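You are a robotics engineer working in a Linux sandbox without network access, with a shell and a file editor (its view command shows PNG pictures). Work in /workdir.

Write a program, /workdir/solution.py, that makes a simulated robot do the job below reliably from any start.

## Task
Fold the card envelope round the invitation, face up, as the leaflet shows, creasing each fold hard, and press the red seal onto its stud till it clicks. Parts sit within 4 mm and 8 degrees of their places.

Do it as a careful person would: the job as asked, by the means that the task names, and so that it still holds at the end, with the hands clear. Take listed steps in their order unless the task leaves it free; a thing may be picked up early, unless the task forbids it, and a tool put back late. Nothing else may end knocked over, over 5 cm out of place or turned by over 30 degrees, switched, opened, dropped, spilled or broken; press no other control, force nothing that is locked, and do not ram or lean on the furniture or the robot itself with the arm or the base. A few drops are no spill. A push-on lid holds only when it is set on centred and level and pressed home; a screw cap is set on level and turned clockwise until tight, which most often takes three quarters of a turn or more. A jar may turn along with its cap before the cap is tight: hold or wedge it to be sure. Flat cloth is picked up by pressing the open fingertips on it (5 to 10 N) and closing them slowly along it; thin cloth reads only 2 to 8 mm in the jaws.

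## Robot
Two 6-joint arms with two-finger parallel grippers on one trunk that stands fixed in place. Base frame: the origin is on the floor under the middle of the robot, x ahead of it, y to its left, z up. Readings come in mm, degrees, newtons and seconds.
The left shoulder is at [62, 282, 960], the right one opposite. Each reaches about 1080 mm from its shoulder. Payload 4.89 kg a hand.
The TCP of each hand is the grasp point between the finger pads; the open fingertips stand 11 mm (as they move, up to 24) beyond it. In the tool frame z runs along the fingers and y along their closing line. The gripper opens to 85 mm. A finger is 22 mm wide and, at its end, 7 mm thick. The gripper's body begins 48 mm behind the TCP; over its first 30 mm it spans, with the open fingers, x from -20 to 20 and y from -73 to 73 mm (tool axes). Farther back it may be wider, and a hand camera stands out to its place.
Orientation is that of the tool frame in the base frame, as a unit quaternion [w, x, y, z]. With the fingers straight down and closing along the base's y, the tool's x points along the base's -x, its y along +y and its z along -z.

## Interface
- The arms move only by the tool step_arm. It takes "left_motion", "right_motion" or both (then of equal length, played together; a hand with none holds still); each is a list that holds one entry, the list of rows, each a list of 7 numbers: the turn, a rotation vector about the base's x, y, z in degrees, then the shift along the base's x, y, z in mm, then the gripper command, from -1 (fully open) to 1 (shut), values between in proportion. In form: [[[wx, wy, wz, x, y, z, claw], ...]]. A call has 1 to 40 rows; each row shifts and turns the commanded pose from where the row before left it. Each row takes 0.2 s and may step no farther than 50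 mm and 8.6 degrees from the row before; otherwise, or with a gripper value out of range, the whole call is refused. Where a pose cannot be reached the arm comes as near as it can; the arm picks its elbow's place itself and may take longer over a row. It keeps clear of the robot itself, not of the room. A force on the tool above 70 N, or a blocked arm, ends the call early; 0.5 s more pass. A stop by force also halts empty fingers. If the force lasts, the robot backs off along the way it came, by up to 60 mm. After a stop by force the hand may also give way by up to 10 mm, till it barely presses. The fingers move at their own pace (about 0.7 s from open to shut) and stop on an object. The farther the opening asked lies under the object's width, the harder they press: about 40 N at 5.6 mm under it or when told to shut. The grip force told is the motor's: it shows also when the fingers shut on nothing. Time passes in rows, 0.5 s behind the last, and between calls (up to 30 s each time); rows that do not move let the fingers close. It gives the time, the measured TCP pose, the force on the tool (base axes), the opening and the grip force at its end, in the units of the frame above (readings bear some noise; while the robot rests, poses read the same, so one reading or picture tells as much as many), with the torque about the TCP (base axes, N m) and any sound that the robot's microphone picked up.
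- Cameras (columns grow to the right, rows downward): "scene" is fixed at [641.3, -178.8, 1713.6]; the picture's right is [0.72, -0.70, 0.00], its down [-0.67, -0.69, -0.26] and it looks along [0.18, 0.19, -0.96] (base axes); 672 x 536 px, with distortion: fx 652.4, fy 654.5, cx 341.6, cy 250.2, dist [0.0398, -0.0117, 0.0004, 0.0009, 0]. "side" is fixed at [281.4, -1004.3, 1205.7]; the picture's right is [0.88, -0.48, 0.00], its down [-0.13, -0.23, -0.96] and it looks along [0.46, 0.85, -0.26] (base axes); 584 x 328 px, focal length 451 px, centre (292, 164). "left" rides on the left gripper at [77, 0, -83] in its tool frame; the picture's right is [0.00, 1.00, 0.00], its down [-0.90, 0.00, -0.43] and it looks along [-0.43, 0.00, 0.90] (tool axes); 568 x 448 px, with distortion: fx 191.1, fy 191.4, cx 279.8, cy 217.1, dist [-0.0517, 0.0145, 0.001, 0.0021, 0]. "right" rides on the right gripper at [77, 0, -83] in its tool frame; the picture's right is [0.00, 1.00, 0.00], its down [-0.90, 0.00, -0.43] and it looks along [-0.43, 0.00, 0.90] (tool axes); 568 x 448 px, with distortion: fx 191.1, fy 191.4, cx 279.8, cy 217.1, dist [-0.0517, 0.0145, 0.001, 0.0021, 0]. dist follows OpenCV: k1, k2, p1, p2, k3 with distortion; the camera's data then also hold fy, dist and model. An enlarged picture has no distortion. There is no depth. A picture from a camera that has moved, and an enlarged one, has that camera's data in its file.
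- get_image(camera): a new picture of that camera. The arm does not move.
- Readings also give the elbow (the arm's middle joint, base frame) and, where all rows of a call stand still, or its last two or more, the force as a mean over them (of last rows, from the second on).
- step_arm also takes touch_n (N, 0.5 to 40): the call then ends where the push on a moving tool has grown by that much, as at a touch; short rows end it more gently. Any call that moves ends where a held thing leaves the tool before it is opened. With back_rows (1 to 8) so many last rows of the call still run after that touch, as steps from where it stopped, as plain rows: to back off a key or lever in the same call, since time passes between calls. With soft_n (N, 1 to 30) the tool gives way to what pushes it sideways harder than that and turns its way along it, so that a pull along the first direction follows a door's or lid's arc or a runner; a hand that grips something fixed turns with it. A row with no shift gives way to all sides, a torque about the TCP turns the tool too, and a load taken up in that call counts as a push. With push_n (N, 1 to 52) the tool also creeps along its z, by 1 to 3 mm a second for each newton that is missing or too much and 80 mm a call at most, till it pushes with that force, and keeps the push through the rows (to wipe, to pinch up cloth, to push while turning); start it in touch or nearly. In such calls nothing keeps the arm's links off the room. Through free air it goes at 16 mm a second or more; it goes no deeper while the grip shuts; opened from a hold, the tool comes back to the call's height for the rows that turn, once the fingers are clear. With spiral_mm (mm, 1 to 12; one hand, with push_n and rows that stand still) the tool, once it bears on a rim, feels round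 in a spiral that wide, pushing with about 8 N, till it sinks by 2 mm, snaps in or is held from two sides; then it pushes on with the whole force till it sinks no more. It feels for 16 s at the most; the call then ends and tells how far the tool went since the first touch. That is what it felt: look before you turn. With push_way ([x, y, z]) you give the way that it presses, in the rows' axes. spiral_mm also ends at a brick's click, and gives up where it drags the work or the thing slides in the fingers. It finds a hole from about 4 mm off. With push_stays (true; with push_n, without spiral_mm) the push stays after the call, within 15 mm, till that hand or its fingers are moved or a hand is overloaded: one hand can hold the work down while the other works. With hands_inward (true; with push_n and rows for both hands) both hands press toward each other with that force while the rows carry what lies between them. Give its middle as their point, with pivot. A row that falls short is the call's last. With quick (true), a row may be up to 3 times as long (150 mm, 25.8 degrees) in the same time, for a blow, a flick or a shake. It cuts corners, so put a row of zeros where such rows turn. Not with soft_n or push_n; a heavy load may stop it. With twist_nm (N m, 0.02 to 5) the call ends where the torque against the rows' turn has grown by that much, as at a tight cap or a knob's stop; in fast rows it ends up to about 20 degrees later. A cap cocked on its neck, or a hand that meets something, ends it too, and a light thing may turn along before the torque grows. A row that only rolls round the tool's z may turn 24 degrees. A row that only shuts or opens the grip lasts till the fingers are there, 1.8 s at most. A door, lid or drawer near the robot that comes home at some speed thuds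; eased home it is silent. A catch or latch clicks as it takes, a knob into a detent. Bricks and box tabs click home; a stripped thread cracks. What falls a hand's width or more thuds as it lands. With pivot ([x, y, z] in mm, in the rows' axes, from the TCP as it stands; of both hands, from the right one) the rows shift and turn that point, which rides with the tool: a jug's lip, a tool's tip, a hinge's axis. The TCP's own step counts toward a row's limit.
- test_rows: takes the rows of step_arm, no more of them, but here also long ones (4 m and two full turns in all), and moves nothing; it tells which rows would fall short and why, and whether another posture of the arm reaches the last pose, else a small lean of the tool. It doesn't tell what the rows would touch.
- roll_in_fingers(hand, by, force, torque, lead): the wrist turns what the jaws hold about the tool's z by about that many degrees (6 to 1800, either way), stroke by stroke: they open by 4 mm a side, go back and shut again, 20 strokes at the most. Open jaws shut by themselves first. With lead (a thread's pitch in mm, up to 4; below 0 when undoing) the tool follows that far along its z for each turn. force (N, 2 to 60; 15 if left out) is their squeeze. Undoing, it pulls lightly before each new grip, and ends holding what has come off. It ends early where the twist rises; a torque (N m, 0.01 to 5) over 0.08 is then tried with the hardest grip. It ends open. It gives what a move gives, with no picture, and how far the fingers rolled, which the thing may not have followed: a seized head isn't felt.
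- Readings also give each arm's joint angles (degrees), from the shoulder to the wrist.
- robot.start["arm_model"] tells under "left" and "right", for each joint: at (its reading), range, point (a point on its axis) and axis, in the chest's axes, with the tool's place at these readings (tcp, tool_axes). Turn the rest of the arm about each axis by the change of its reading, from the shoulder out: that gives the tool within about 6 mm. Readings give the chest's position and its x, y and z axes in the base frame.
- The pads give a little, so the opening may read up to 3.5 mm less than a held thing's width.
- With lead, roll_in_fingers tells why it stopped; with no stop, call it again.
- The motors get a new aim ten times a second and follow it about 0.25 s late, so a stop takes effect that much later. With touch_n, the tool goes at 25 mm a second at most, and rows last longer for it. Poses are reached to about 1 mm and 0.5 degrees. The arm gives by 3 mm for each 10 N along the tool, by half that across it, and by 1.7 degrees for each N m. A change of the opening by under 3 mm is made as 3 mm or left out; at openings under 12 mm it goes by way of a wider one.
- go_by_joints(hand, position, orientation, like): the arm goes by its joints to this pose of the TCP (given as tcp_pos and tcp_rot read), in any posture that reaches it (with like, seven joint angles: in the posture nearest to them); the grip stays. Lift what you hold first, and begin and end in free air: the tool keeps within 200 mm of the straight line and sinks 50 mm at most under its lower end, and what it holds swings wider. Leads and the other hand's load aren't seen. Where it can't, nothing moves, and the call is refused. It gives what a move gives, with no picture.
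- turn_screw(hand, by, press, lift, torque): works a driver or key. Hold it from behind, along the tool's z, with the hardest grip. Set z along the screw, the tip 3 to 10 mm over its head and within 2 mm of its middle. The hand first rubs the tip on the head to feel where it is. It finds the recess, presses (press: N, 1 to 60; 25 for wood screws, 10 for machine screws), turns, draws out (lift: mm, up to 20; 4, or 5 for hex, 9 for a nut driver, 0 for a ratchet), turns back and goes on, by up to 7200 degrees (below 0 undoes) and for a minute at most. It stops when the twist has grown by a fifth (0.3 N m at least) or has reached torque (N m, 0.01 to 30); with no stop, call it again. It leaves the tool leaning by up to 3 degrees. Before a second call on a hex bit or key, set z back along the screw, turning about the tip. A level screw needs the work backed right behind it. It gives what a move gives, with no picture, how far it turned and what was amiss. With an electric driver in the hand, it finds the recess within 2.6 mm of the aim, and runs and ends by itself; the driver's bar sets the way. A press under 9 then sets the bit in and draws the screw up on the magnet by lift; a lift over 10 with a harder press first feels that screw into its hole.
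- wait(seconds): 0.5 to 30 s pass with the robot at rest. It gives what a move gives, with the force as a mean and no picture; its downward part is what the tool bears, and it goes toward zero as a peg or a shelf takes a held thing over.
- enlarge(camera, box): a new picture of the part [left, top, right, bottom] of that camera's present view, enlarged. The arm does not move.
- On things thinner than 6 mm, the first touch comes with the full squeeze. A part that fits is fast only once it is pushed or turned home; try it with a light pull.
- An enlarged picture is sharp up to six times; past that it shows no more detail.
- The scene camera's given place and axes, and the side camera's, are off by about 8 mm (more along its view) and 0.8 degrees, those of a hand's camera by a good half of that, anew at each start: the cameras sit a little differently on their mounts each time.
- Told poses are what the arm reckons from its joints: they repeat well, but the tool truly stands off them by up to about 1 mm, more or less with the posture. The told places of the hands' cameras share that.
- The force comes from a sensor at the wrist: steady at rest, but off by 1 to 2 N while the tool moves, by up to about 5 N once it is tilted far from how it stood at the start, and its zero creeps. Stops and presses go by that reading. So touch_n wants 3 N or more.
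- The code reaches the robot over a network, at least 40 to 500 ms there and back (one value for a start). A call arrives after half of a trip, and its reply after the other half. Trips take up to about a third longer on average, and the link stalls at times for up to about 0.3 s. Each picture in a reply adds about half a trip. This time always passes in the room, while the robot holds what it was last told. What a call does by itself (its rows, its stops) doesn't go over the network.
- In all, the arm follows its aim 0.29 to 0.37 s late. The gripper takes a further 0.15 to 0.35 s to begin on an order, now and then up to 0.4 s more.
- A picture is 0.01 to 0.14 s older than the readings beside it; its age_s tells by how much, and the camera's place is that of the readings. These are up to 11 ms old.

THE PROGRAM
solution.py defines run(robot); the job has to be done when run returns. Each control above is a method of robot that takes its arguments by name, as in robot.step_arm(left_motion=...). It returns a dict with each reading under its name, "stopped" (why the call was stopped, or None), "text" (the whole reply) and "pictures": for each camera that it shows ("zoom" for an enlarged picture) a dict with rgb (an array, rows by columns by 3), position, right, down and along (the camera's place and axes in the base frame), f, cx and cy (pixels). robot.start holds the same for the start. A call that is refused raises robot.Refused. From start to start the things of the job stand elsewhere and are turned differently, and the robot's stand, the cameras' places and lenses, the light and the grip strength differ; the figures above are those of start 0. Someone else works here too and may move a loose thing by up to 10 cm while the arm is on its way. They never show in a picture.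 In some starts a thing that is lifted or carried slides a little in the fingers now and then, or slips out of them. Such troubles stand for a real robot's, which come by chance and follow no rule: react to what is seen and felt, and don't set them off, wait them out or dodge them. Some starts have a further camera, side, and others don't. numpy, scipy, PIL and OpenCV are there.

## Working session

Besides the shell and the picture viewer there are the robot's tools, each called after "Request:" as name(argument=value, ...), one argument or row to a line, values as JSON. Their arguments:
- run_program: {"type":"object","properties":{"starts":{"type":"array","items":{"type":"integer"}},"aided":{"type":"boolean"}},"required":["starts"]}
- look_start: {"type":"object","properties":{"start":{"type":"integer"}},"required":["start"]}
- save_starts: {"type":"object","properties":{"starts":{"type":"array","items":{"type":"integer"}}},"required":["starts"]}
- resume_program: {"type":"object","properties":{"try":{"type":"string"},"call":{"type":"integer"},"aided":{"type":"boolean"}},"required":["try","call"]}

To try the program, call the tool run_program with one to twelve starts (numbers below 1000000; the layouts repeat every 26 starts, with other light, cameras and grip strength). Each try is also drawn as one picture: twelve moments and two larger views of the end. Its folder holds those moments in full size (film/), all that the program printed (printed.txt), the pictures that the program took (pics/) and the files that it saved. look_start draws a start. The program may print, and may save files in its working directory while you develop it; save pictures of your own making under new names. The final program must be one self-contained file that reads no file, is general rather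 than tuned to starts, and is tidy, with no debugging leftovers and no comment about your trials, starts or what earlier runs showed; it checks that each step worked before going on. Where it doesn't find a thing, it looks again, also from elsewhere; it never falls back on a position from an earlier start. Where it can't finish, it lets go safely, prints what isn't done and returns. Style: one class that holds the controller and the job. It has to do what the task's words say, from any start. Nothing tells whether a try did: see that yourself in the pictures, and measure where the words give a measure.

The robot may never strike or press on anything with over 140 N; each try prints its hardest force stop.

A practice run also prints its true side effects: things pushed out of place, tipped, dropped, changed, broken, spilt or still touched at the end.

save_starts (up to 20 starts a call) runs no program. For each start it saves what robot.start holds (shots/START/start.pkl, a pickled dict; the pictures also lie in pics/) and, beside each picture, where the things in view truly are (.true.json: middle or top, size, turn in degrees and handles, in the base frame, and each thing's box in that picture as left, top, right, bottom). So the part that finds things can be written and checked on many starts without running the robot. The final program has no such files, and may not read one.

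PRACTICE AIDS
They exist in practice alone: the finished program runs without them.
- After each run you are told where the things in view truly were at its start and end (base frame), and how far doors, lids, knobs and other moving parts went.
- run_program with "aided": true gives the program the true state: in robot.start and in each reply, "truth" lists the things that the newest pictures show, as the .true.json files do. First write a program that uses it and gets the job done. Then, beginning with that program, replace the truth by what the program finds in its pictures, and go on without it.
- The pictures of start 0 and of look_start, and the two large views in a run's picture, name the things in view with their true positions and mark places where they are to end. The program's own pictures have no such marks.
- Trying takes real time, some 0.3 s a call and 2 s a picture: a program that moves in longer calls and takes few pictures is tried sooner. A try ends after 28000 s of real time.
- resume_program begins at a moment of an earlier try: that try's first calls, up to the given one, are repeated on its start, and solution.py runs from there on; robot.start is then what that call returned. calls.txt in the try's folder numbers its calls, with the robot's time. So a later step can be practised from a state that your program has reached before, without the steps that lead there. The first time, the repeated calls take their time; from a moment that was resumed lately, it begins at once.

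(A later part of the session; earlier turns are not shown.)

```bash
cd /workdir && ls && wc -l main.py main_v2.py dev.py && cat main_v2.py
```

```text
dev.py
e1.py
e2.py
e3.py
e4.py
e5.py
e6.py
e7.py
e8.py
e9.py
g1.py
kin.py
lib.py
lib2.py
main.py
main_v1.py
main_v2.py
mk.sh
mont.py
off.py
outline.py
pics
runs
shots
solution.py
start0
summ.py
t1.py
t2.py
t3.py
t4.py
t5.py
tab.py
v1.py
v2.py
v3.py
v30.py
view
  917 main.py
  885 main_v2.py
   94 dev.py
 1896 total
"""Fold a card envelope round an invitation and snap the seal onto its stud.

Lengths are in mm, angles in degrees, forces in N. A frame is (x, y, z, yaw) in the base frame.
The envelope's frame lies on the mat under the middle panel, x toward the flap with the hole.
A stance is (azimuth, lean, yaw): the fingers lean from straight down toward the azimuth.
"""
import cv2
import numpy as np
from numpy.lib.stride_tricks import sliding_window_view
from scipy.optimize import least_squares
from scipy.spatial.transform import Rotation

HANDS = ("left", "right")
OTHER = {"left": "right", "right": "left"}
DOWN = np.diag([-1.0, 1.0, -1.0])
UP = np.array([0.0, 0.0, 1.0])

# The parts. A flap's shape lists (distance from the fold, half width).
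MAT_SIZE = (295.0, 335.0)
PANEL_THICK = 1.3
CARD_HALF = (54.0, 50.0)
CARD_THICK = 1.6
STAND_HEIGHT = 38.0
SEAL_WIDTH, SEAL_HEIGHT = 33.0, 11.0
SEAL_HANG = 18.4
STUD = (5.0, 0.0, 6.5)
SIDE_SHAPE = [(0, 59.2), (38, 42), (44, 38), (50, 31.5), (54, 24), (56, 15)]
FLAPS = {
    "left": dict(azimuth=90, hinge=59, height=2.7, rest=19.8, shape=SIDE_SHAPE),
    "right": dict(azimuth=-90, hinge=59, height=2.7, rest=19.8, shape=SIDE_SHAPE),
    "long": dict(azimuth=180, hinge=63, height=3.3, rest=13.6,
                 shape=[(0, 58.3), (68, 50.2), (77, 47), (84, 41.5), (89, 34.5), (92.3, 25)]),
    "top": dict(azimuth=0, hinge=63, height=4.0, rest=14.6,
                shape=[(0, 58.5), (54, 54.2), (62, 51.7), (70, 47), (75, 41), (79, 31), (80, 22)]),
}

# How each flap is folded. The lower finger follows keys of (flap angle, distance from the fold,
# place along it) while the other hand pins the envelope. The flap then hides the spot `covers`.
FOLDS = {
    "left": dict(hand="left", stance=(-65, 40, 25), jaws=24,
                 keys=[(14, 47, 4), (50, 46, 4), (130, 40, 2), (165, 26, 0)],
                 pin=(0, -32, 3), pin_stance=(65, 40, -25), crease_stance=(-65, 40, 25), covers=(0, 14)),
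    "right": dict(hand="right", stance=(60, 40, -30), jaws=24,
                  keys=[(14, 47, -4), (50, 46, -4), (130, 40, -2), (165, 26, 0)],
                  pin=(0, 44, 5), pin_stance=(-65, 40, 25), crease_stance=(65, 40, -25), covers=(0, -14)),
    "long": dict(hand="right", stance=(15, 45, 105), jaws=24,
                 keys=[(9, 84, 24), (45, 83, 24), (130, 77, 26), (168, 60, 28)],
                 pin=(48, 42, 5), pin_stance=(-80, 40, 10), crease_stance=(15, 45, 105), covers=(-30, 0)),
    "top": dict(hand="left", stance=(-65, 55, 25), jaws=60,
                keys=[(9, 62, 49), (35, 58, 42), (110, 56, 42), (165, 50, 32)],
                pin=(-48, -30, 6), pin_stance=(65, 40, -25), crease_stance=(-55, 35, 35), covers=(42, 0)),
}
CREASE_FORCE = 40
PIN_FORCE = 12
SNAP_FORCE = 50
ATTEMPTS = 4

# Where the seal feels for the stud: first well aside, on the stud's top, then from the aim outward.
SEAL_PROBES = [(4.0, 0.0)] + sorted(((1.7 * i, 1.7 * k) for i in range(-1, 2) for k in range(-2, 3)),
                                    key=lambda offset: np.hypot(1.2 * offset[0], offset[1]))

# Fingertip places in the envelope's frame, with their stances.
STANDBY = {"left": ((-40, 195, 150), (-50, 20, 20)), "right": ((-80, -290, 170), (50, 25, -10))}
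OVERHEAD = ((40, 40, 130), (-20, 17, 0))
SURVEY = {
    "left": [((0, 20, 190), (-20, 10, -90)), ((-110, 40, 160), (0, 35, 100)), ((-10, 110, 150), (-60, 35, 15))],
    "right": [((-90, -40, 170), (30, 30, -90)), ((-120, -20, 160), (0, 35, 100)), ((-10, -110, 150), (60, 35, -15))],
}

# What tells a part from its background: weights of log R, G, B, the least step of their sum
# across the part's edge, and the colour channel in which that edge is sharpest.
LOOKS = {"envelope": ((1.5, -1.0, -0.5), 0.7, 0), "card": ((0.0, 0.0, 1.0), 0.25, 2)}
SEAL_HUE = (1.0, -2.0, 1.0)
BRASS_HUE = (0.0, 1.0, -1.0)

# Expected errors of a camera's given pose: shift, then turn.
MOUNT_SPREAD = {"scene": [8, 8, 15, 0.6, 0.6, 0.6], "left": [4, 4, 6, 0.35, 0.35, 0.35],
                "right": [4, 4, 6, 0.35, 0.35, 0.35]}
POSTURE_SPREAD = [0.6, 0.6, 0.6, 0.12, 0.12, 0.12]


class EnvelopeJob:
    """The arm controller, the vision and the steps of the job. A failed check raises RuntimeError."""

    def __init__(self, robot):
        self.robot = robot
        self.state = robot.start
        self.jaws = {hand: min(85.0, robot.start[hand + "_opening"]) for hand in HANDS}
        self.loaded = set()
        self.clicked = False
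        self.card_taken = False
        self.trim = {name: np.zeros(6) for name in robot.start["pictures"]}
        self.lenses = {name: self.make_view(name, picture) for name, picture in robot.start["pictures"].items()}
        self.home = None
        self.env = None
        self.open_flaps = {name: flap["rest"] for name, flap in FLAPS.items()}
        self.rims = {name: self.segments(self.mirrored(flap["shape"])) for name, flap in FLAPS.items()}
        self.folded = []
        self.least_brown = None

    # ---------------------------------------------------------------- geometry

    @staticmethod
    def turn(degrees):
        return Rotation.from_euler("z", degrees, degrees=True).as_matrix()

    def place(self, points, frame=None):
        """Points of a frame (the envelope's by default) in the base frame."""
        frame = self.env if frame is None else frame
        return np.asarray(points, float) @ self.turn(frame[3]).T + frame[:3]

    def local(self, points, frame=None):
        frame = self.env if frame is None else frame
        return (np.asarray(points, float) - frame[:3]) @ self.turn(frame[3])

    def compose(self, angles):
        """Tool orientation from (tilt about x, tilt about y, yaw)."""
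        return Rotation.from_rotvec([angles[0], angles[1], 0], degrees=True).as_matrix() @ self.turn(angles[2]) @ DOWN

    def decompose(self, rot):
        axis = np.cross(-UP, rot[:, 2])
        sine = np.linalg.norm(axis) + 1e-12
        tilt = axis[:2] / sine * np.degrees(np.arctan2(sine, -rot[2, 2]))
        rest = self.compose([*tilt, 0]) @ DOWN
        rest = rest.T @ rot @ DOWN
        return np.r_[tilt, np.degrees(np.arctan2(rest[1, 0], rest[0, 0]))]

    def orient(self, stance, frame=None):
        azimuth, lean, yaw = stance
        heading = (self.env if frame is None else frame)[3]
        return self.compose([*(self.turn(azimuth + heading) @ [0, -lean, 0])[:2], yaw + heading])

    @staticmethod
    def reach(jaws):
        """How far the fingertips stand beyond the TCP at this opening."""
        return float(np.interp(jaws, [0, 20, 40, 60, 85], [23.5, 22.6, 20.8, 17.6, 11]))

    def tip_at(self, point, stance, frame=None, jaws=0):
        """The TCP pose that puts the middle of the fingertips at a point of a frame."""
        rot = self.orient(stance, frame)
        return self.place(point, frame) - self.reach(jaws) * rot[:, 2], rot

    @staticmethod
    def mirrored(half):
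        """A flap's corners from those of its left half."""
        return np.vstack([np.multiply(half, [1.0, -1.0]), half[::-1]])

    @staticmethod
    def segments(corners, length=4.0):
        """Cut a line into short pieces. Outlines run with the part on their left, seen from above."""
        pieces = []
        for a, b in zip(corners[:-1], corners[1:]):
            points = np.linspace(a, b, max(1, round(np.linalg.norm(np.subtract(b, a)) / length)) + 1)
            pieces += zip(points[:-1], points[1:])
        return np.array(pieces)

    # ---------------------------------------------------------------- arms

    def pose(self, hand):
        w, x, y, z = self.state[hand + "_tcp_rot"]
        return np.array(self.state[hand + "_tcp_pos"], float), Rotation.from_quat([x, y, z, w]).as_matrix()

    def send(self, hand, rows, **options):
        """Play rows of (turn, shift) with the present jaw opening; tell whether a touch ended them."""
        claw = 1 - 2 * self.jaws[hand] / 85
        rows = [[*map(float, row), float(claw)] for row in rows]
        for first in range(0, len(rows), 40):
            self.state = self.robot.step_arm(**{hand + "_motion": [rows[first:first + 40]]}, **options)
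            text, stopped = self.state["text"], self.state["stopped"]
            self.clicked |= any(line.startswith("heard") and ("snap" in line or "click" in line)
                                for line in text.splitlines())
            if "out of reach" in text:
                raise RuntimeError(f"the {hand} hand cannot reach its place")
            if stopped and "touch_n" in options and "as was asked" in stopped:
                return True
            if stopped:
                raise RuntimeError(f"the {hand} hand was stopped: {stopped}")
        return False

    def move(self, hand, *poses, step=45.0, jaws=None, **options):
        """Go through TCP poses in straight lines and come to rest."""
        if hand in self.loaded:
            self.lift(hand)
        if jaws is not None:
            self.jaws[hand] = jaws
        position, rot = self.pose(hand)
        rows = []
        for goal, goal_rot in poses:
            a, b = self.decompose(rot), self.decompose(goal_rot)
            count = int(max(np.linalg.norm(goal - position) / step,
                            (np.linalg.norm((b - a)[:2]) + abs(b - a)[2]) / 8)) + 1
            for angles in np.linspace(a, b, count + 1)[1:]:
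                new = self.compose(angles)
                rows.append([*Rotation.from_matrix(new @ rot.T).as_rotvec(degrees=True), *(goal - position) / count])
                rot = new
            position = goal
        return self.send(hand, rows + [[0] * 6], **options)

    def settle(self, hand, pose):
        """Take out what is left of a move's error."""
        for _ in range(3):
            if np.linalg.norm(self.pose(hand)[0] - pose[0]) > 0.4:
                self.move(hand, pose, step=8)

    def lift(self, hand, height=45.0):
        self.loaded.discard(hand)
        self.send(hand, [[0, 0, 0, 0, 0, height / 5]] * 5)

    def grip(self, hand, jaws):
        self.jaws[hand] = jaws
        self.send(hand, [[0] * 6])
        return self.state[hand + "_opening"]

    def holds(self, hand):
        return self.jaws[hand] == 0 and self.state[hand + "_opening"] > 0.6

    def push(self, hand, force, rows=([0] * 6,) * 5, **options):
        self.loaded.add(hand)
        self.send(hand, rows, push_n=force, push_way=[0, 0, -1], **options)

    def press(self, hand, force, **options):
        """Push down from where the hand is until the force is there."""
        for _ in range(4):
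            self.push(hand, force, **options)
            if self.state[hand + "_wrist_force"][2] > 0.9 * force - 2:
                return
        raise RuntimeError(f"the {hand} hand meets nothing to press on")

    def hover(self, hand, point, stance, height=30.0, jaws=0):
        self.move(hand, self.tip_at(np.add(point, height * UP), stance, jaws=jaws), jaws=jaws)

    def press_at(self, hand, point, stance, force, jaws=0, **options):
        """Press the fingertips on a point of the envelope's frame."""
        self.hover(hand, point, stance, jaws=jaws)
        self.move(hand, self.tip_at(np.add(point, 7 * UP), stance, jaws=jaws), step=12)
        self.press(hand, force, **options)

    def go_standby(self, *hands):
        for hand in hands:
            if hand in self.loaded:
                self.lift(hand)
            position, rot = self.pose(hand)
            position[2] = max(position[2], self.home[2] + 110)
            self.move(hand, (position, rot), self.tip_at(*STANDBY[hand], self.home))

    # ---------------------------------------------------------------- cameras

    def make_view(self, name, picture):
        """A picture with its camera, whose pose is held in the frame of what carries it."""
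        origin, mount = self.pose(name) if name in HANDS else (np.zeros(3), np.eye(3))
        axes = np.array([picture["right"], picture["down"], picture["along"]], float)
        smooth = cv2.GaussianBlur(picture["rgb"].astype(np.float32), (0, 0), 0.8)
        return dict(name=name, origin=origin, mount=mount, eye=(picture["position"] - origin) @ mount,
                    axes=axes @ mount, f=picture["f"], centre=np.array([picture["cx"], picture["cy"]]),
                    rgb=smooth, log=np.log(smooth + 4))

    def camera(self, view, extra=0.0):
        """Place and axes of a view's camera, corrected by the calibration."""
        trim = self.trim[view["name"]] + extra
        axes = view["axes"] @ Rotation.from_rotvec(trim[3:], degrees=True).as_matrix().T
        return view["origin"] + view["mount"] @ (view["eye"] + trim[:3]), axes @ view["mount"].T

    def project(self, view, points, extra=0.0):
        """Pixels of points, and how many mm a pixel spans there."""
        eye, axes = self.camera(view, extra)
        seen = (points - eye) @ axes.T
        scale = np.maximum(seen[..., 2], 1.0) / view["f"]
        return view["centre"] + seen[..., :2] / scale[..., None], scale

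    def rays(self, view, pixels):
        eye, axes = self.camera(view)
        return eye, ((pixels - view["centre"]) / view["f"]) @ axes[:2] + axes[2]

    def on_level(self, view, pixels, height):
        eye, rays = self.rays(view, pixels)
        return eye + rays * ((height - eye[2]) / np.minimum(rays[..., 2:], -1e-3))

    @staticmethod
    def sample(image, pixels):
        return cv2.remap(image, pixels.astype(np.float32), None, cv2.INTER_LINEAR,
                         borderMode=cv2.BORDER_CONSTANT, borderValue=np.nan)

    def look(self, name, point=None, radius=0.0):
        """An enlarged picture of what lies round a point, or of the camera's whole view."""
        lens = dict(self.lenses[name])
        if name in HANDS:
            lens["origin"], lens["mount"] = self.pose(name)
        size = np.array(lens["rgb"].shape[1::-1])
        low, high = np.zeros(2), size
        if point is not None:
            ring = [self.turn(angle) @ [radius, 0, 0] for angle in range(0, 360, 20)]
            pixels = np.clip(self.project(lens, np.add(ring, point))[0], 0, size)
            half = np.clip((np.ptp(pixels, axis=0) / size).max(), 0.1, 1) * size / 2
            middle = np.clip((pixels.min(0) + pixels.max(0)) / 2, half, size - half)
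            low, high = middle - half, middle + half
        self.state = {**self.state, **self.robot.enlarge(camera=name, box=[int(round(v)) for v in (*low, *high)])}
        return self.make_view(name, self.state["pictures"]["zoom"])

    def edges(self, view, outline, part, span, extra):
        """Find the part's edge across each piece of an outline: piece numbers, pixels and normals."""
        weights, least, channel = LOOKS[part]
< truncated lines 345-633 >
..., -np.sin(steep)], [np.sin(steep), 0, np.cos(steep)]])
            tip = edge + overlap * (1 - 0.2 * share) * finger + 12 * across
            poses.append(self.tip_at(tip, (0, 90 - np.degrees(steep), 90), jaws=24))
        self.move("right", *poses)
        stance = (0, 60 - slope, 90)
        self.move("right", *(self.tip_at(tip + away, stance, jaws=24) for away in ((-12, 0, 4), (-26, 0, 22))), step=3)

    def card_offset(self):
        """How the invitation lies on the panel, as x, y and turn; None if it is not there."""
        views = self.inspect()
        card = self.search_card(views, self.env + [0, 0, PANEL_THICK + CARD_THICK, 0], 130)
        self.least_brown = (self.brownness(views[0], (42, 0)) + self.brownness(views[0], (85, 0))) / 2
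        return None if card is None else np.r_[self.local(card[:3])[:2], card[3] - self.env[3]]

    def nudge_card(self, offset):
        """Drag the invitation to the middle while the other hand pins the panel's free margin."""
        side = -1 if offset[1] > 0 else 1
        pinning = "left" if side > 0 else "right"
        dragging = OTHER[pinning]
        self.go_standby("left")
        self.press_at(pinning, (0, side * 53.5, PANEL_THICK), (-side * 85, 22, side * 5), PIN_FORCE, push_stays=True)
        self.press_at(dragging, (offset[0], offset[1], 3), (side * 75, 45, -side * 15), 4)
        count = int(np.linalg.norm(offset[:2])) + 2
        shift = self.turn(self.env[3]) @ [-offset[0], -offset[1], 0]
        self.push(dragging, 4, [[0, 0, 0, *shift / count]] * count + [[0] * 6] * 2)
        self.go_standby(dragging, pinning)

    def insert_card(self):
        if not self.holds("right") and (not self.card_taken or self.card_offset() is None):
            self.pick_card()
        if self.holds("right"):
            self.lay_card()
        for _ in range(4):
            offset = self.card_offset()
            if offset is None:
                raise RuntimeError("the invitation is not on the middle panel")
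            if np.linalg.norm(offset[:2]) < 2.2 and abs(offset[2]) < 5:
                return
            self.nudge_card(offset)
        raise RuntimeError("the invitation does not lie in the middle of the panel")

    # ---------------------------------------------------------------- the flaps

    def fold_path(self, name):
        """TCP poses in which the lower finger just touches the back of the flap as it turns over."""
        flap, fold = FLAPS[name], FOLDS[name]
        rot, keys, shape = self.orient(fold["stance"]), np.array(fold["keys"], float), np.array(flap["shape"])
        lower = -np.sign(rot[2, 1])
        finger = np.array([(x, lower * y, -back) for back in range(45) for x in np.linspace(-11, 11, 12)
                           for y in (0, min(7, 4 + 0.75 * back))]) @ rot.T
        from_tcp = rot @ [0, lower * fold["jaws"] / 2, self.reach(fold["jaws"]) + 0.7]
        outward, along, _ = self.turn(self.env[3] + flap["azimuth"]).T
        hinge = self.env[:3] + flap["hinge"] * outward + flap["height"] * UP
        poses = []
        for angle in np.linspace(keys[0, 0], keys[-1, 0], 20):
            out, aside = (np.interp(angle, keys[:, 0], keys[:, k]) for k in (1, 2))
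            cos, sin = np.cos(np.radians(angle)), np.sin(np.radians(angle))
            radial, face = cos * outward + sin * UP, cos * UP - sin * outward
            half_width = np.interp(out + finger @ radial, *shape.T, right=0)
            behind = finger[np.abs(aside + finger @ along) < half_width]
            tip = hinge + out * radial + aside * along - (flap["height"] + (behind @ face).max()) * face
            tip[2] = max(tip[2], self.env[2] + 2 - finger[:, 2].min())
            poses.append((tip - from_tcp, rot))
        return poses

    def fold(self, name):
        flap, fold = FLAPS[name], FOLDS[name]
        hand, helper = fold["hand"], OTHER[fold["hand"]]
        back = self.turn(self.env[3] + fold["stance"][0]) @ [-24, 0, 0]
        self.go_standby("left")
        start, rot = self.fold_path(name)[0]
        self.move(hand, (start + back + 110 * UP, rot), (start + back + 50 * UP, rot), jaws=fold["jaws"])
        self.hover(helper, fold["pin"], fold["pin_stance"], 70)
        self.hover(helper, fold["pin"], fold["pin_stance"])
        if self.track(hand, helper, "scene")[1] > 10:
            raise RuntimeError("the envelope has moved")
        self.press_at(helper, fold["pin"], fold["pin_stance"], PIN_FORCE, push_stays=True)
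        if self.track(hand, helper, "scene")[1] > 6:
            raise RuntimeError("the envelope has moved")

        path = self.fold_path(name)
        self.move(hand, (path[0][0] + back, rot), step=12)
        self.open_flaps.pop(name, None)
        self.move(hand, *path, step=8)
        self.grip(hand, 0)
        position = self.pose(hand)[0]
        position[2] = self.tip_at((0, 0, 12), fold["stance"])[0][2]
        self.move(hand, (position, rot), step=8)
        self.press(hand, CREASE_FORCE)
        self.go_standby(helper)
        for along in (-33, 0, 33):
            spot = self.turn(flap["azimuth"]) @ [flap["hinge"] - 13, along, 2 * flap["height"]]
            self.press_at(hand, spot, fold["crease_stance"], CREASE_FORCE)
        self.go_standby(hand)

        self.folded.append(name)
        if self.brownness(self.inspect()[0], fold["covers"]) < self.least_brown:
            self.folded.pop()
            raise RuntimeError(f"the {name} flap does not lie on the invitation")

    def brownness(self, view, spot):
        """What tells the brown envelope from the white invitation, at a spot of the envelope's frame."""
        line = np.arange(-6.0, 7.0)
        patch = np.stack([*np.meshgrid(line + spot[0], line + spot[1]), np.full((13, 13), 6.0)], -1)
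        return np.median(self.sample(view["log"] @ np.float32([1, 0, -1]), self.project(view, self.place(patch))[0]))

    # ---------------------------------------------------------------- the seal

    def red_patches(self, view):
        return self.blobs(view["log"] @ np.float32(SEAL_HUE) > 0.35)

    def see_seal(self, name, near, radius):
        """The seal's middle as one camera sees it on the level of a point near it, or None."""
        view = self.look(name, near, radius)
        found = []
        for hull in self.red_patches(view):
            moments = cv2.moments((self.on_level(view, hull, near[2]) - near)[:, :2].astype(np.float32))
            if 0.6 < moments["m00"] / (np.pi * SEAL_WIDTH ** 2 / 4) < 2.2:
                middle = near + np.array([moments["m10"], moments["m01"], 0]) / moments["m00"]
                x, y, _ = self.local(middle, self.home)
                if -260 < x < 165 and abs(y) < 480:
                    found.append(middle)
        return min(found, key=lambda middle: np.linalg.norm(middle - near), default=None)

    def find_seal(self):
        near = self.place((-20, 200, SEAL_HEIGHT / 2 - 2), self.home)
        for name in ("scene", "left", "right"):
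            seal = self.see_seal(name, near, 330)
            if seal is not None:
                return seal
        raise RuntimeError("the seal is not in sight")

    def pick_seal(self):
        """Look at the seal from straight above, feel for what it lies on and take it by its rim."""
        self.go_standby("right", "left")
        seal, rot = self.find_seal(), self.orient((0, 0, -90))
        for height in (90, 55):
            self.move("left", (seal + height * UP - self.lenses["left"]["eye"][0] * rot[:, 0], rot), jaws=55)
            seal = self.see_seal("left", seal, 70)
            if seal is None:
                raise RuntimeError("the seal has moved")
        self.move("left", (seal + 55 * UP, rot), (seal + 35 * UP, rot), step=15)
        if not self.move("left", (seal, rot), step=2, touch_n=4):
            raise RuntimeError("nothing was felt beside the seal")
        seal[2] = self.pose("left")[0][2] - self.reach(55) + SEAL_HEIGHT / 2
        self.move("left", (seal + (SEAL_HANG + 1.5) * UP, rot), step=4)
        now = self.see_seal("left", seal, 45)
        if now is None or np.linalg.norm(now - seal) > 6:
            raise RuntimeError("the seal has moved")
        self.settle("left", (now + SEAL_HANG * UP, rot))
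        if abs(self.grip("left", 0) - SEAL_WIDTH) > 4:
            raise RuntimeError("the jaws missed the seal")

    def see_stud(self):
        """The middle of the top flap's hole, which shows brass and a dark gap, seen from the left hand."""
        view = self.look("left", self.place(STUD), 25)
        line = np.arange(-10, 10.1, 0.2)
        grid = self.place(np.stack([*np.meshgrid(line, line), np.zeros((len(line),) * 2)], -1) + STUD)
        colour = self.sample(view["log"], self.project(view, grid)[0])
        colour -= np.median(colour, (0, 1))
        brass = colour @ BRASS_HUE > 0.3
        if 10 < brass.sum() * 0.2 ** 2 < 130:
            close = np.linalg.norm(grid - grid[brass].mean(0), axis=-1) < 6
            hole = np.zeros(brass.shape, np.uint8)
            for hull in self.blobs(close & (brass | (colour[..., 0] < -0.4)))[:1]:
                return grid[cv2.fillConvexPoly(hole, np.int32(hull), 1) > 0].mean(0)
        raise RuntimeError("the stud does not show in the flap's hole")

    def held_seal(self):
        """The held seal's middle: its height from its lower edge in the right camera, its place from the left."""
        if not self.holds("left"):
            raise RuntimeError("the seal has left the hand")
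        middle = self.pose("left")[0] - SEAL_HANG * UP
        view = self.look("right", middle, 40)
        for hull in self.red_patches(view)[:1]:
            eye, rays = self.rays(view, hull)
            to_rim = np.linalg.norm((middle - eye)[:2]) - 0.45 * SEAL_WIDTH
            bottom = eye[2] + to_rim * (rays[:, 2] / np.linalg.norm(rays[:, :2], axis=1)).min()
            middle[2] += np.clip(bottom + SEAL_HEIGHT / 2 - middle[2], -6, 6)
        middle = self.see_seal("left", middle, 45)
        if middle is None:
            raise RuntimeError("the seal is not in the hand")
        return middle

    def feel_stud(self, aim, rot):
        """Set the seal down lightly round the aim until it sinks lower, as the stud enters its socket."""
        def probe(offset):
            pose = (aim + self.turn(self.env[3]) @ [*offset, 0], rot)
            if "left" in self.loaded:
                self.lift("left", 7)
            self.move("left", pose, step=5)
            self.settle("left", pose)
            self.press("left", 6)
            if not self.holds("left"):
                raise RuntimeError("the seal has left the hand")
            return self.pose("left")[0][2]

        heights = []
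        for offset in SEAL_PROBES:
            heights.append(probe(offset))
            if self.clicked or heights[-1] < max(heights) - 0.55:
                return
            if heights[-1] > min(heights) + 0.55:
                probe(SEAL_PROBES[int(np.argmin(heights))])
                return
        raise RuntimeError("the seal does not find the stud")

    def set_seal(self):
        """Hold the top flap down, bring the seal onto the stud and press it until it clicks."""
        if not self.holds("left"):
            self.pick_seal()
        stance = (0, 0, -90)
        rot, position = self.orient(stance), self.pose("left")[0]
        beside = self.place(np.add(STUD, (0, 70, 60)))
        self.move("left", (np.r_[position[:2], beside[2]], rot), (beside, rot), step=20)
        pin, pin_stance = (48, -46, 8), (75, 55, -15)
        self.hover("right", pin, pin_stance, 60)
        self.track("left", "right", "scene")
        self.press_at("right", pin, pin_stance, PIN_FORCE, push_stays=True)
        self.track("left", "right", "scene")
        rot = self.orient(stance)
        self.move("left", (self.place(np.add(STUD, (0, 4, 66))), rot), step=20)
        stud = self.see_stud()
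        self.clicked = False
        self.feel_stud(self.pose("left")[0] + stud - self.held_seal() + (SEAL_HEIGHT / 2 + 7.5) * UP, rot)
        for force in (15, 22, 28):
            if not self.clicked:
                self.press("left", force)
        self.push("left", 2)
        self.grip("left", 50)
        if not self.clicked:
            self.press_at("left", self.local(stud) + (SEAL_HEIGHT + 3) * UP, stance, SNAP_FORCE)
        self.go_standby("left", "right")
        if not self.clicked:
            raise RuntimeError("the seal did not click")

    def finish(self):
        """Slide the envelope back to where it lay, see that the seal sits on it and draw the hands back."""
        for _ in range(3):
            self.inspect()
            shift, twist = self.home[:3] - self.env[:3], self.home[3] - self.env[3]
            if np.linalg.norm(shift) < 3 and abs(twist) < 4:
                break
            self.hover("left", STUD, (0, 0, 0), 70, jaws=60)
            self.press_at("left", STUD, (0, 0, 0), 8, jaws=60)
            count = int(max(np.linalg.norm(shift) / 2, abs(twist))) + 1
            self.push("left", 8, [np.r_[0, 0, twist, shift] / count] * count + [[0] * 6] * 2)
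        self.inspect()
        seal = self.see_seal("left", self.place(STUD) + 7.5 * UP, 60)
        if seal is None or np.linalg.norm((self.local(seal) - STUD)[:2]) > 4:
            raise RuntimeError("the seal does not sit on the stud")
        self.go_standby("left")

    # ---------------------------------------------------------------- the job

    def steps(self):
        return [("find the envelope", self.survey), ("lay the invitation in", self.insert_card),
                *((f"fold the {name} flap", lambda name=name: self.fold(name)) for name in FOLDS),
                ("press the seal on", self.set_seal), ("check the sealed envelope", self.finish)]

    def attempt(self, title, action):
        try:
            action()
            return True
        except (RuntimeError, self.robot.Refused) as trouble:
            print(f"{title}: {trouble}")
            return False

    def clear_hands(self):
        for hand in HANDS if self.home is not None else ():
            self.attempt("draw back", lambda: self.go_standby(hand))

    def let_go(self, hand):
        """Lower what a hand holds until it touches, and leave it there."""
        position, rot = self.pose(hand)
        self.move(hand, (np.r_[position[:2], self.home[2]], rot), step=4, touch_n=4)
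        self.grip(hand, 50)
        self.lift(hand, 80)

    def run(self):
        steps = self.steps()
        for number, (title, step) in enumerate(steps):
            for _ in range(ATTEMPTS):
                if self.attempt(title, step):
                    break
                self.clear_hands()
            else:
                for hand in filter(self.holds, HANDS):
                    self.attempt("let go", lambda: self.let_go(hand))
                print("Not done: " + ", ".join(title for title, _ in steps[number:]))
                return
        print("The envelope is folded and sealed.")


def run(robot):
    EnvelopeJob(robot).run()
```

```bash
cd /workdir && cat dev.py mk.sh summ.py; diff main_v2.py main.py
```

```text
# ======== dev wrapper
import pickle, time, traceback
from PIL import Image
np.set_printoptions(precision=1, suppress=True, linewidth=200)
VERBOSE = True
class Spy:
    def __init__(s, robot):
        s.r = robot; s.start = robot.start; s.Refused = robot.Refused; s.T = {}; s.Tt = {}; s.n = 0; s.calls = 0; s.take(robot.start); s.last = ''
    def take(s, o):
        tr = o.get('truth', [])
        for t in tr if isinstance(tr, list) else tr.get('things', []): s.T[t['name']] = t; s.Tt[t['name']] = s.calls
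        ex = ' | '.join(l for l in o['text'].split('\n') if not l.startswith(('time_s', 'left_', 'right_', 'chest', 'left joints', 'right joints')) and 'times; it has' not in l and l.strip() and l != 'taken' and not l.startswith(('hardest', 'stops so')))
        if ex and s.calls and ex != s.last: log(f'   >> [{s.calls}]', ex[:260])
        s.last = ex; s.o = o
        return o
    def __getattr__(s, n):
        def f(**k):
            s.calls += 1
            return s.take(getattr(s.r, n)(**k))
        return f
LOG = []
def log(*a):
    LOG.append(' '.join(str(x) for x in a)); open('log.txt', 'a').write(LOG[-1] + '\n')
class Dev(EnvelopeJob):
    def truth(s, n):
        t = s.robot.T.get(n)
        return np.r_[t['centre'], t['yaw'] + 90] if t else np.full(4, np.nan)
    def flaps(s):
        return ' '.join(f"{n.split()[2][:2]}{t['now']:.0f}" for n, t in sorted(s.robot.T.items()) if 'flap' in n)
    def note(s, *a): log(f'[{s.robot.calls}]', *a)
    def look(s, name, point=None, radius=0.):
        v = super().look(name, point, radius); s.robot.n += 1; v['id'] = f'z{s.robot.n:03d}_c{s.robot.calls}_{name}'
        Image.fromarray(s.state['pictures']['zoom']['rgb']).save(v['id'] + '.jpg', quality=95, subsampling=0)
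        pickle.dump(dict(view={k: x for k, x in v.items() if k not in ('rgb', 'log')}, T=s.robot.T, trim=s.trim, env=s.env, home=s.home, open=s.open_flaps, folded=s.folded, poses={h: s.pose(h) for h in HANDS}), open(v['id'] + '.pk', 'wb'))
        return v
    def fit(s, views, part, shape, guess, spread, *a, **k):
        t0 = time.process_time(); v, hits = super().fit(views, part, shape, guess, spread, *a, **k)
        if part == 'envelope': x = f"err {v[:4]-s.truth('card envelope')+[0,0,1,0]} ang {v[4:]} true {s.flaps()}"
        else: x = f"true {s.truth('thick invitation')}"
        s.note('fit', part, ','.join(w['id'][1:4] + w['name'][0] for w in views), v[:4], x, 'hits', np.round(hits.mean(1) * 100).astype(int), '%.2f' % hits.any(0).mean(), '%.1fs' % (time.process_time() - t0))
        return v, hits
    def send(s, hand, rows, **o):
        r = super().send(hand, rows, **o); F = np.array(s.state[hand + '_wrist_force'])
        if 'push_n' in o or r or np.linalg.norm(F) > 5:
            s.note(hand, 'push' if 'push_n' in o else 'touch' if r else 'FORCE', o.get('push_n', ''), 'tcp', s.local(s.pose(hand)[0]), 'F', F)
        return r
    def grip(s, hand, jaws):
        r = super().grip(hand, jaws); s.note(hand, 'grip', jaws, r, s.state[hand + '_finger_force']); return r
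    def find_card(s):
        r = super().find_card(); t = s.robot.T.get('thick invitation', {}); s.note('card offset', np.r_[s.local(r[:3]), r[3] - s.env[3], r[4:]], 'true', s.local(s.truth('thick invitation')[:3]), s.truth('thick invitation')[3] - s.truth('card envelope')[3], 'tilt', t.get('tilt'), s.flaps()); return r
    def brownness(s, view, spot):
        r = super().brownness(view, spot)
        s.note('brown %.2f' % r, spot, s.flaps(), 'card', s.truth('thick invitation') - s.truth('card envelope'), 'drift', s.env - s.home)
        return r
    def see_seal(s, name, near, radius):
        r = super().see_seal(name, near, radius); s.note('seal', s.robot.n, name, r, 'true', s.truth('red seal')[:3], s.robot.T.get('red seal', {}).get('tilt')); return r
    def see_stud(s):
        r = super().see_stud(); s.note('stud', s.robot.n, s.local(r), r, 'true', s.place(STUD, s.truth('card envelope') - [0, 0, 1, 0])); return r
    def held_seal(s):
        r = super().held_seal(); s.note('held seal', r - s.pose('left')[0]); return r
    def steps(s):
        def wrap(title, f):
            def g():
                s.note('=====', title, 't=%.0f' % s.state['time_s'])
                pickle.dump({k: v for k, v in s.__dict__.items() if k in ('trim', 'env', 'home', 'open_flaps', 'folded', 'jaws', 'least_brown', 'mat', 'stand')}, open(f'state{s.robot.calls}.pk', 'wb'))
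                try: f()
                except RuntimeError as e: s.note('!!!!', e); raise
            return title, g
        return [wrap(*x) for x in super().steps()][FIRST:LAST]
class Drop(Dev):
    """opens the jaws once, part of the way along the carry"""
    dropped = False
    def lay_card(s):
        if DROP is not None and not s.dropped:
            s.dropped = True
            y = DROP[int(s.robot.start['left_tcp_pos'][0] * 10) % len(DROP)] if isinstance(DROP, list) else DROP
            P, R = s.pose('right'); here = s.local(P); dx, turn = DROP_X, DROP_TURN
            goal = s.place((here[0] + dx, y, here[2] - 8 * (y + 245) / 245))
            s.move('right', (goal, s.turn(turn) @ R), step=20); s.grip('right', 70)
            s.move('right', (goal + [-40, 0, 30], R)); s.grip('right', 0); s.note('DROPPED at', y)
            s.go_standby('right'); s.look('scene', s.place((0, -120, 0)), 250)
            t = s.robot.T.get('thick invitation')
            if t: s.note('lies', s.local(t['centre']), t['yaw'] + 90 - s.env[3], 'tilt', t['tilt'], s.flaps())
        super().lay_card()
def run(robot):
    if RESUME:
        start = dict(robot.wait(seconds=0.5)); start['pictures'] = {c: robot.get_image(camera=c)['pictures'][c] for c in ('scene', 'left', 'right')}
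    spy = Spy(robot)
    if RESUME: spy.start = start
    job = Drop(spy)
    if RESUME: job.__dict__.update(pickle.load(open(RESUME, 'rb')))
    job.run()
#!/bin/bash
# usage: mk.sh "python settings"
cat main.py dev.py > solution.py
echo "FIRST, LAST, RESUME, DROP, DROP_X, DROP_TURN = 0, 8, None, None, 15, 0" >> solution.py
echo "$1" >> solution.py
python3 -c "import solution"
import sys,glob,re
for d in sorted(glob.glob(f'runs/{sys.argv[1]}_*')):
    L=open(d+'/log.txt').read(); P=open(d+'/printed.txt').read().strip().split('\n')
    held=re.findall(r'fit card \d+l,\d+s \[ *([\d.]+) +(-?[\d.]+) +(-?[\d.]+) *\]',L)
    print(d[5:],'|',' / '.join(P)[-300:])
    print('    held',[h[0] for h in held],held[-1:] ,'off',re.findall(r'card offset (\[.*?\]|None)',L),'seal',re.findall(r'held seal (\[.*?\])',L),'probes',len(re.findall(r'left push 6',L)),'snap',re.findall(r'snap.*\n.*push (\d+)',L),'drags',len(re.findall(r'push 8',L)))
    for l in L.split('\n'):
        if '>>' in l and not re.search('as was asked|heard: snap',l): print('    ',l[:200])
19c19,20
< MAT_SIZE = (295.0, 335.0)
---
> MAT_SIZE, MAT_THICK = (295.0, 335.0), 2.0
> BOARD_DEPTH = 350.0
23c24
< STAND_HEIGHT = 38.0
---
> STAND_HEIGHT, STAND_HALF = 38.0, 32.0
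91d91
<         self.card_taken = False
95a96,97
>         self.mat = None
>         self.stand = None
115a118,121
>     @staticmethod
>     def agree(frame, other, distance, angle):
>         return np.linalg.norm(frame[:2] - other[:2]) < distance and abs(frame[3] - other[3]) < angle
> 
237a244,250
>     def drag(self, hand, force, frame, goal):
>         """Slide what the fingertips press on from one frame to another."""
>         position, twist = self.pose(hand)[0], goal[3] - frame[3]
>         shift = (self.place(self.local(position, frame), goal) - position)[:2]
>         count = int(max(np.linalg.norm(shift) / 2.5, abs(twist) / 1.5)) + 2
>         self.push(hand, force, [np.r_[0, 0, twist, shift, 0] / count] * count + [[0] * 6] * 2)
> 
454c467,469
<                     return self.search_envelope([view], mat)
---
>                     frame = self.search_envelope([view], mat)
>                     self.mat = self.local(mat[:3], frame)
>                     return frame
509c524
<     def card_outline(self, frame):
---
>     def card_outline(self, frame, tilt=(0, 0)):
511c526,527
<         return self.place(self.segments([(x, -y, 0), (x, y, 0), (-x, y, 0), (-x, -y, 0), (x, -y, 0)]), frame)
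---
>         rim = self.segments([(x, -y, 0), (x, y, 0), (-x, y, 0), (-x, -y, 0), (x, -y, 0)])
>         return self.place(rim @ Rotation.from_rotvec([*tilt, 0], degrees=True).as_matrix().T, frame)
514,520c530,533
<         """The frame of the level invitation's face, or None."""
<         frame, hits = self.fit(views, "card", lambda v, eye: self.card_outline(v), guess, [20, 20, 0.5, 10], spans)
<         return frame if hits.any(0).mean() > 0.55 else None
< 
<     def search_card(self, views, around, half):
<         rim = self.card_outline(np.zeros(4))[:, 0]
<         return self.fit_card(views, self.search(views, "card", rim, around, half, range(-45, 46, 5)), (10, 5, 2))
---
>         """The frame of the invitation's face followed by its two tilts, and the share of its edge found."""
>         card, hits = self.fit(views, "card", lambda v, eye: self.card_outline(v[:4], v[4:]), guess,
>                               [20, 20, 10, 10, 10, 10], spans)
>         return card, hits.any(0).mean() * hits.mean()
523,526c536,547
<         """The invitation on its stand, measured from close by."""
<         around = np.r_[self.place((-20, -220, STAND_HEIGHT + CARD_THICK), self.home), self.home[3]]
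<         card = self.search_card([self.look(name, around[:3], 220) for name in ("scene", "right")], around, 170)
<         if card is None:
---
>         """The invitation wherever it lies: on its stand, on the envelope or dropped between them."""
>         self.inspect()
>         rim, middle = self.card_outline(np.zeros(4))[:, 0], self.place((-30, -130, 0), self.home)
>         views = [self.look(name, middle, 290) for name in ("scene", "left", "right")]
>         guesses = [self.search(views, "card", rim, np.r_[middle + height * UP, self.home[3]], 220, range(-45, 46, 5))
>                    for height in (2, STAND_HEIGHT / 2, STAND_HEIGHT)]
>         card, _ = max((self.fit_card(views, np.r_[guess, 0, 0], (24, 12, 6, 3)) for guess in guesses),
>                       key=lambda result: result[1])
>         if self.local(card[:3])[1] < -60:
>             self.move("right", self.tip_at((-65, 50, 100), (0, 30, 90), np.r_[card[:3], self.home[3]]), jaws=24)
>         card, found = self.fit_card([self.look(name, card[:3], 100) for name in ("scene", "left", "right")], card)
>         if found < 0.25:
528,531d548
<         self.move("right", self.tip_at((-65, 50, 100), (0, 30, 90), card), jaws=24)
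<         card = self.fit_card([self.look(name, card[:3], 100) for name in ("right", "scene")], card)
<         if card is None:
<             raise RuntimeError("the invitation has moved")
534,542c551,559
<     def pick_card(self):
<         """Slide a finger under the overhang, tip the invitation to the slope of the jaws and shut them."""
<         card, stance = self.find_card(), (0, 57, 90)
<         before = self.tip_at((-85, 0, -3), stance, card, 24)
<         self.move("right", self.tip_at((-110, 0, 90), stance, card, 24), before)
<         for inward in (-68, -35):
<             self.move("right", self.tip_at((inward, 0, -3), stance, card, 24), step=8, touch_n=8)
<             now = self.fit_card([self.look(name, card[:3], 100) for name in ("scene", "right", "left")], card)
<             if now is None or np.linalg.norm((now - card)[[0, 1, 3]]) > 4:
---
>     def pick_card(self, card, entry, pivot):
>         """Slide a finger under the overhang, tip the invitation about its far support and shut the jaws."""
>         stance = (0, 57, 90)
>         before = self.tip_at((-85, 0, entry[1]), stance, card, 24)
>         self.move("right", self.tip_at((-110, 0, 90), stance, card, 24), before, jaws=24)
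>         for inward in (-68, entry[0]):
>             self.move("right", self.tip_at((inward, 0, entry[1]), stance, card, 24), step=8, touch_n=8)
>             now, found = self.fit_card([self.look(name, card[:3], 100) for name in ("scene", "right", "left")], card)
>             if found < 0.2 or not self.agree(now, card, 4, 4):
545,546c562,563
<         stance = (0, 65, 90)
<         self.move("right", self.tip_at((-31, 0, 30.6), stance, card, 24), step=5)
---
>         stance, height = (0, 65, 90), 1.2 + (pivot + 31) * np.tan(np.radians(25))
>         self.move("right", self.tip_at((-31, 0, height), stance, card, 24), step=5)
548,549c565,566
<         self.card_taken = True
<         self.move("right", self.tip_at((-31, 0, 55), stance, card), step=10)
---
>         self.go_standby("left")
>         self.move("right", self.tip_at((-31, 0, self.env[2] + 95 - card[2]), stance, card), step=10)
597,608c614,634
<     def card_offset(self):
<         """How the invitation lies on the panel, as x, y and turn; None if it is not there."""
<         views = self.inspect()
<         card = self.search_card(views, self.env + [0, 0, PANEL_THICK + CARD_THICK, 0], 130)
<         self.least_brown = (self.brownness(views[0], (42, 0)) + self.brownness(views[0], (85, 0))) / 2
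<         return None if card is None else np.r_[self.local(card[:3])[:2], card[3] - self.env[3]]
< 
<     def nudge_card(self, offset):
<         """Drag the invitation to the middle while the other hand pins the panel's free margin."""
<         side = -1 if offset[1] > 0 else 1
<         pinning = "left" if side > 0 else "right"
<         dragging = OTHER[pinning]
---
>     def slide_card(self, card, *goals, hand="right"):
>         """Drag the invitation through frames with two fingertips."""
>         side = 1 if hand == "right" else -1
>         self.press_at(hand, self.local(card[:3]) + 12 * UP, (side * 75, 45, -side * 105), 4, jaws=45)
>         for frame, goal in zip((card, *goals), goals):
>             self.drag(hand, 4, frame, goal)
>         self.go_standby(hand)
> 
>     def centre_card(self, card):
>         """Slide the invitation to the middle of the panel while the other hand pins its free margin."""
>         y = self.local(card[:3])[1]
>         pinning, side = ("left", 1) if y < 0 else ("right", -1)
>         self.go_standby(*HANDS)
>         self.press_at(pinning, (0, side * 54.5, PANEL_THICK), (-side * 85, 22, side * 5), PIN_FORCE, push_stays=True)
>         self.slide_card(card, np.r_[self.place((0, y, 0)), self.env[3]], self.env, hand=OTHER[pinning])
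>         self.go_standby(pinning)
> 
>     def recover_card(self, card):
>         """Slide a dropped invitation over the board's near edge, then hold its far end and pick it up there."""
>         x, y = self.mat[0] - BOARD_DEPTH / 2 + CARD_HALF[0] - 22, self.local(card[:3], self.home)[1]
>         edge = np.r_[self.place((x, -MAT_SIZE[0] / 2 - 80, CARD_THICK - MAT_THICK), self.home), self.home[3]]
610,615c636,641
<         self.press_at(pinning, (0, side * 53.5, PANEL_THICK), (-side * 85, 22, side * 5), PIN_FORCE, push_stays=True)
<         self.press_at(dragging, (offset[0], offset[1], 3), (side * 75, 45, -side * 15), 4)
<         count = int(np.linalg.norm(offset[:2])) + 2
<         shift = self.turn(self.env[3]) @ [-offset[0], -offset[1], 0]
<         self.push(dragging, 4, [[0, 0, 0, *shift / count]] * count + [[0] * 6] * 2)
<         self.go_standby(dragging, pinning)
---
>         if self.agree(card, edge, 8, 8):
>             card = np.r_[card[:2], edge[2], card[3], 0, 0]
>             self.press_at("left", self.local(self.place((50, 0, 6), card)), (-90, 25, -90), 4, push_stays=True)
>             self.pick_card(card, (-45, 4.4), CARD_HALF[0])
>         else:
>             self.slide_card(card, np.r_[self.place((x + 30, y, 0), self.home), card[3]], edge)
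618,626c644,651
<         if not self.holds("right") and (not self.card_taken or self.card_offset() is None):
<             self.pick_card()
<         if self.holds("right"):
<             self.lay_card()
<         for _ in range(4):
<             offset = self.card_offset()
<             if offset is None:
<                 raise RuntimeError("the invitation is not on the middle panel")
<             if np.linalg.norm(offset[:2]) < 2.2 and abs(offset[2]) < 5:
---
>         for _ in range(10):
>             if self.holds("right"):
>                 self.lay_card()
>             card = self.find_card()
>             x, y, z = self.local(card[:3])
>             if self.agree(card, self.env, 2.2, 4):
>                 view = self.inspect()[0]
>                 self.least_brown = (self.brownness(view, (42, 0)) + self.brownness(view, (85, 0))) / 2
628c653,662
<             self.nudge_card(offset)
---
>             if abs(x) < 75 and abs(y) < 105:
>                 self.centre_card(card)
>             elif z < STAND_HEIGHT - 3 or np.linalg.norm(card[4:]) > 6:
>                 self.recover_card(card)
>             elif self.stand is None or self.agree(card, self.stand, 5, 8):
>                 self.stand = card if self.stand is None else self.stand
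>                 self.go_standby("left")
>                 self.pick_card(card, (-35, -3), STAND_HALF)
>             else:
>                 self.slide_card(card, self.stand)
830,831c864
<             shift, twist = self.home[:3] - self.env[:3], self.home[3] - self.env[3]
<             if np.linalg.norm(shift) < 3 and abs(twist) < 4:
---
>             if self.agree(self.env, self.home, 3, 4):
835,836c868
<             count = int(max(np.linalg.norm(shift) / 2, abs(twist))) + 1
<             self.push("left", 8, [np.r_[0, 0, twist, shift] / count] * count + [[0] * 6] * 2)
---
>             self.drag("left", 8, self.env, self.home)
```

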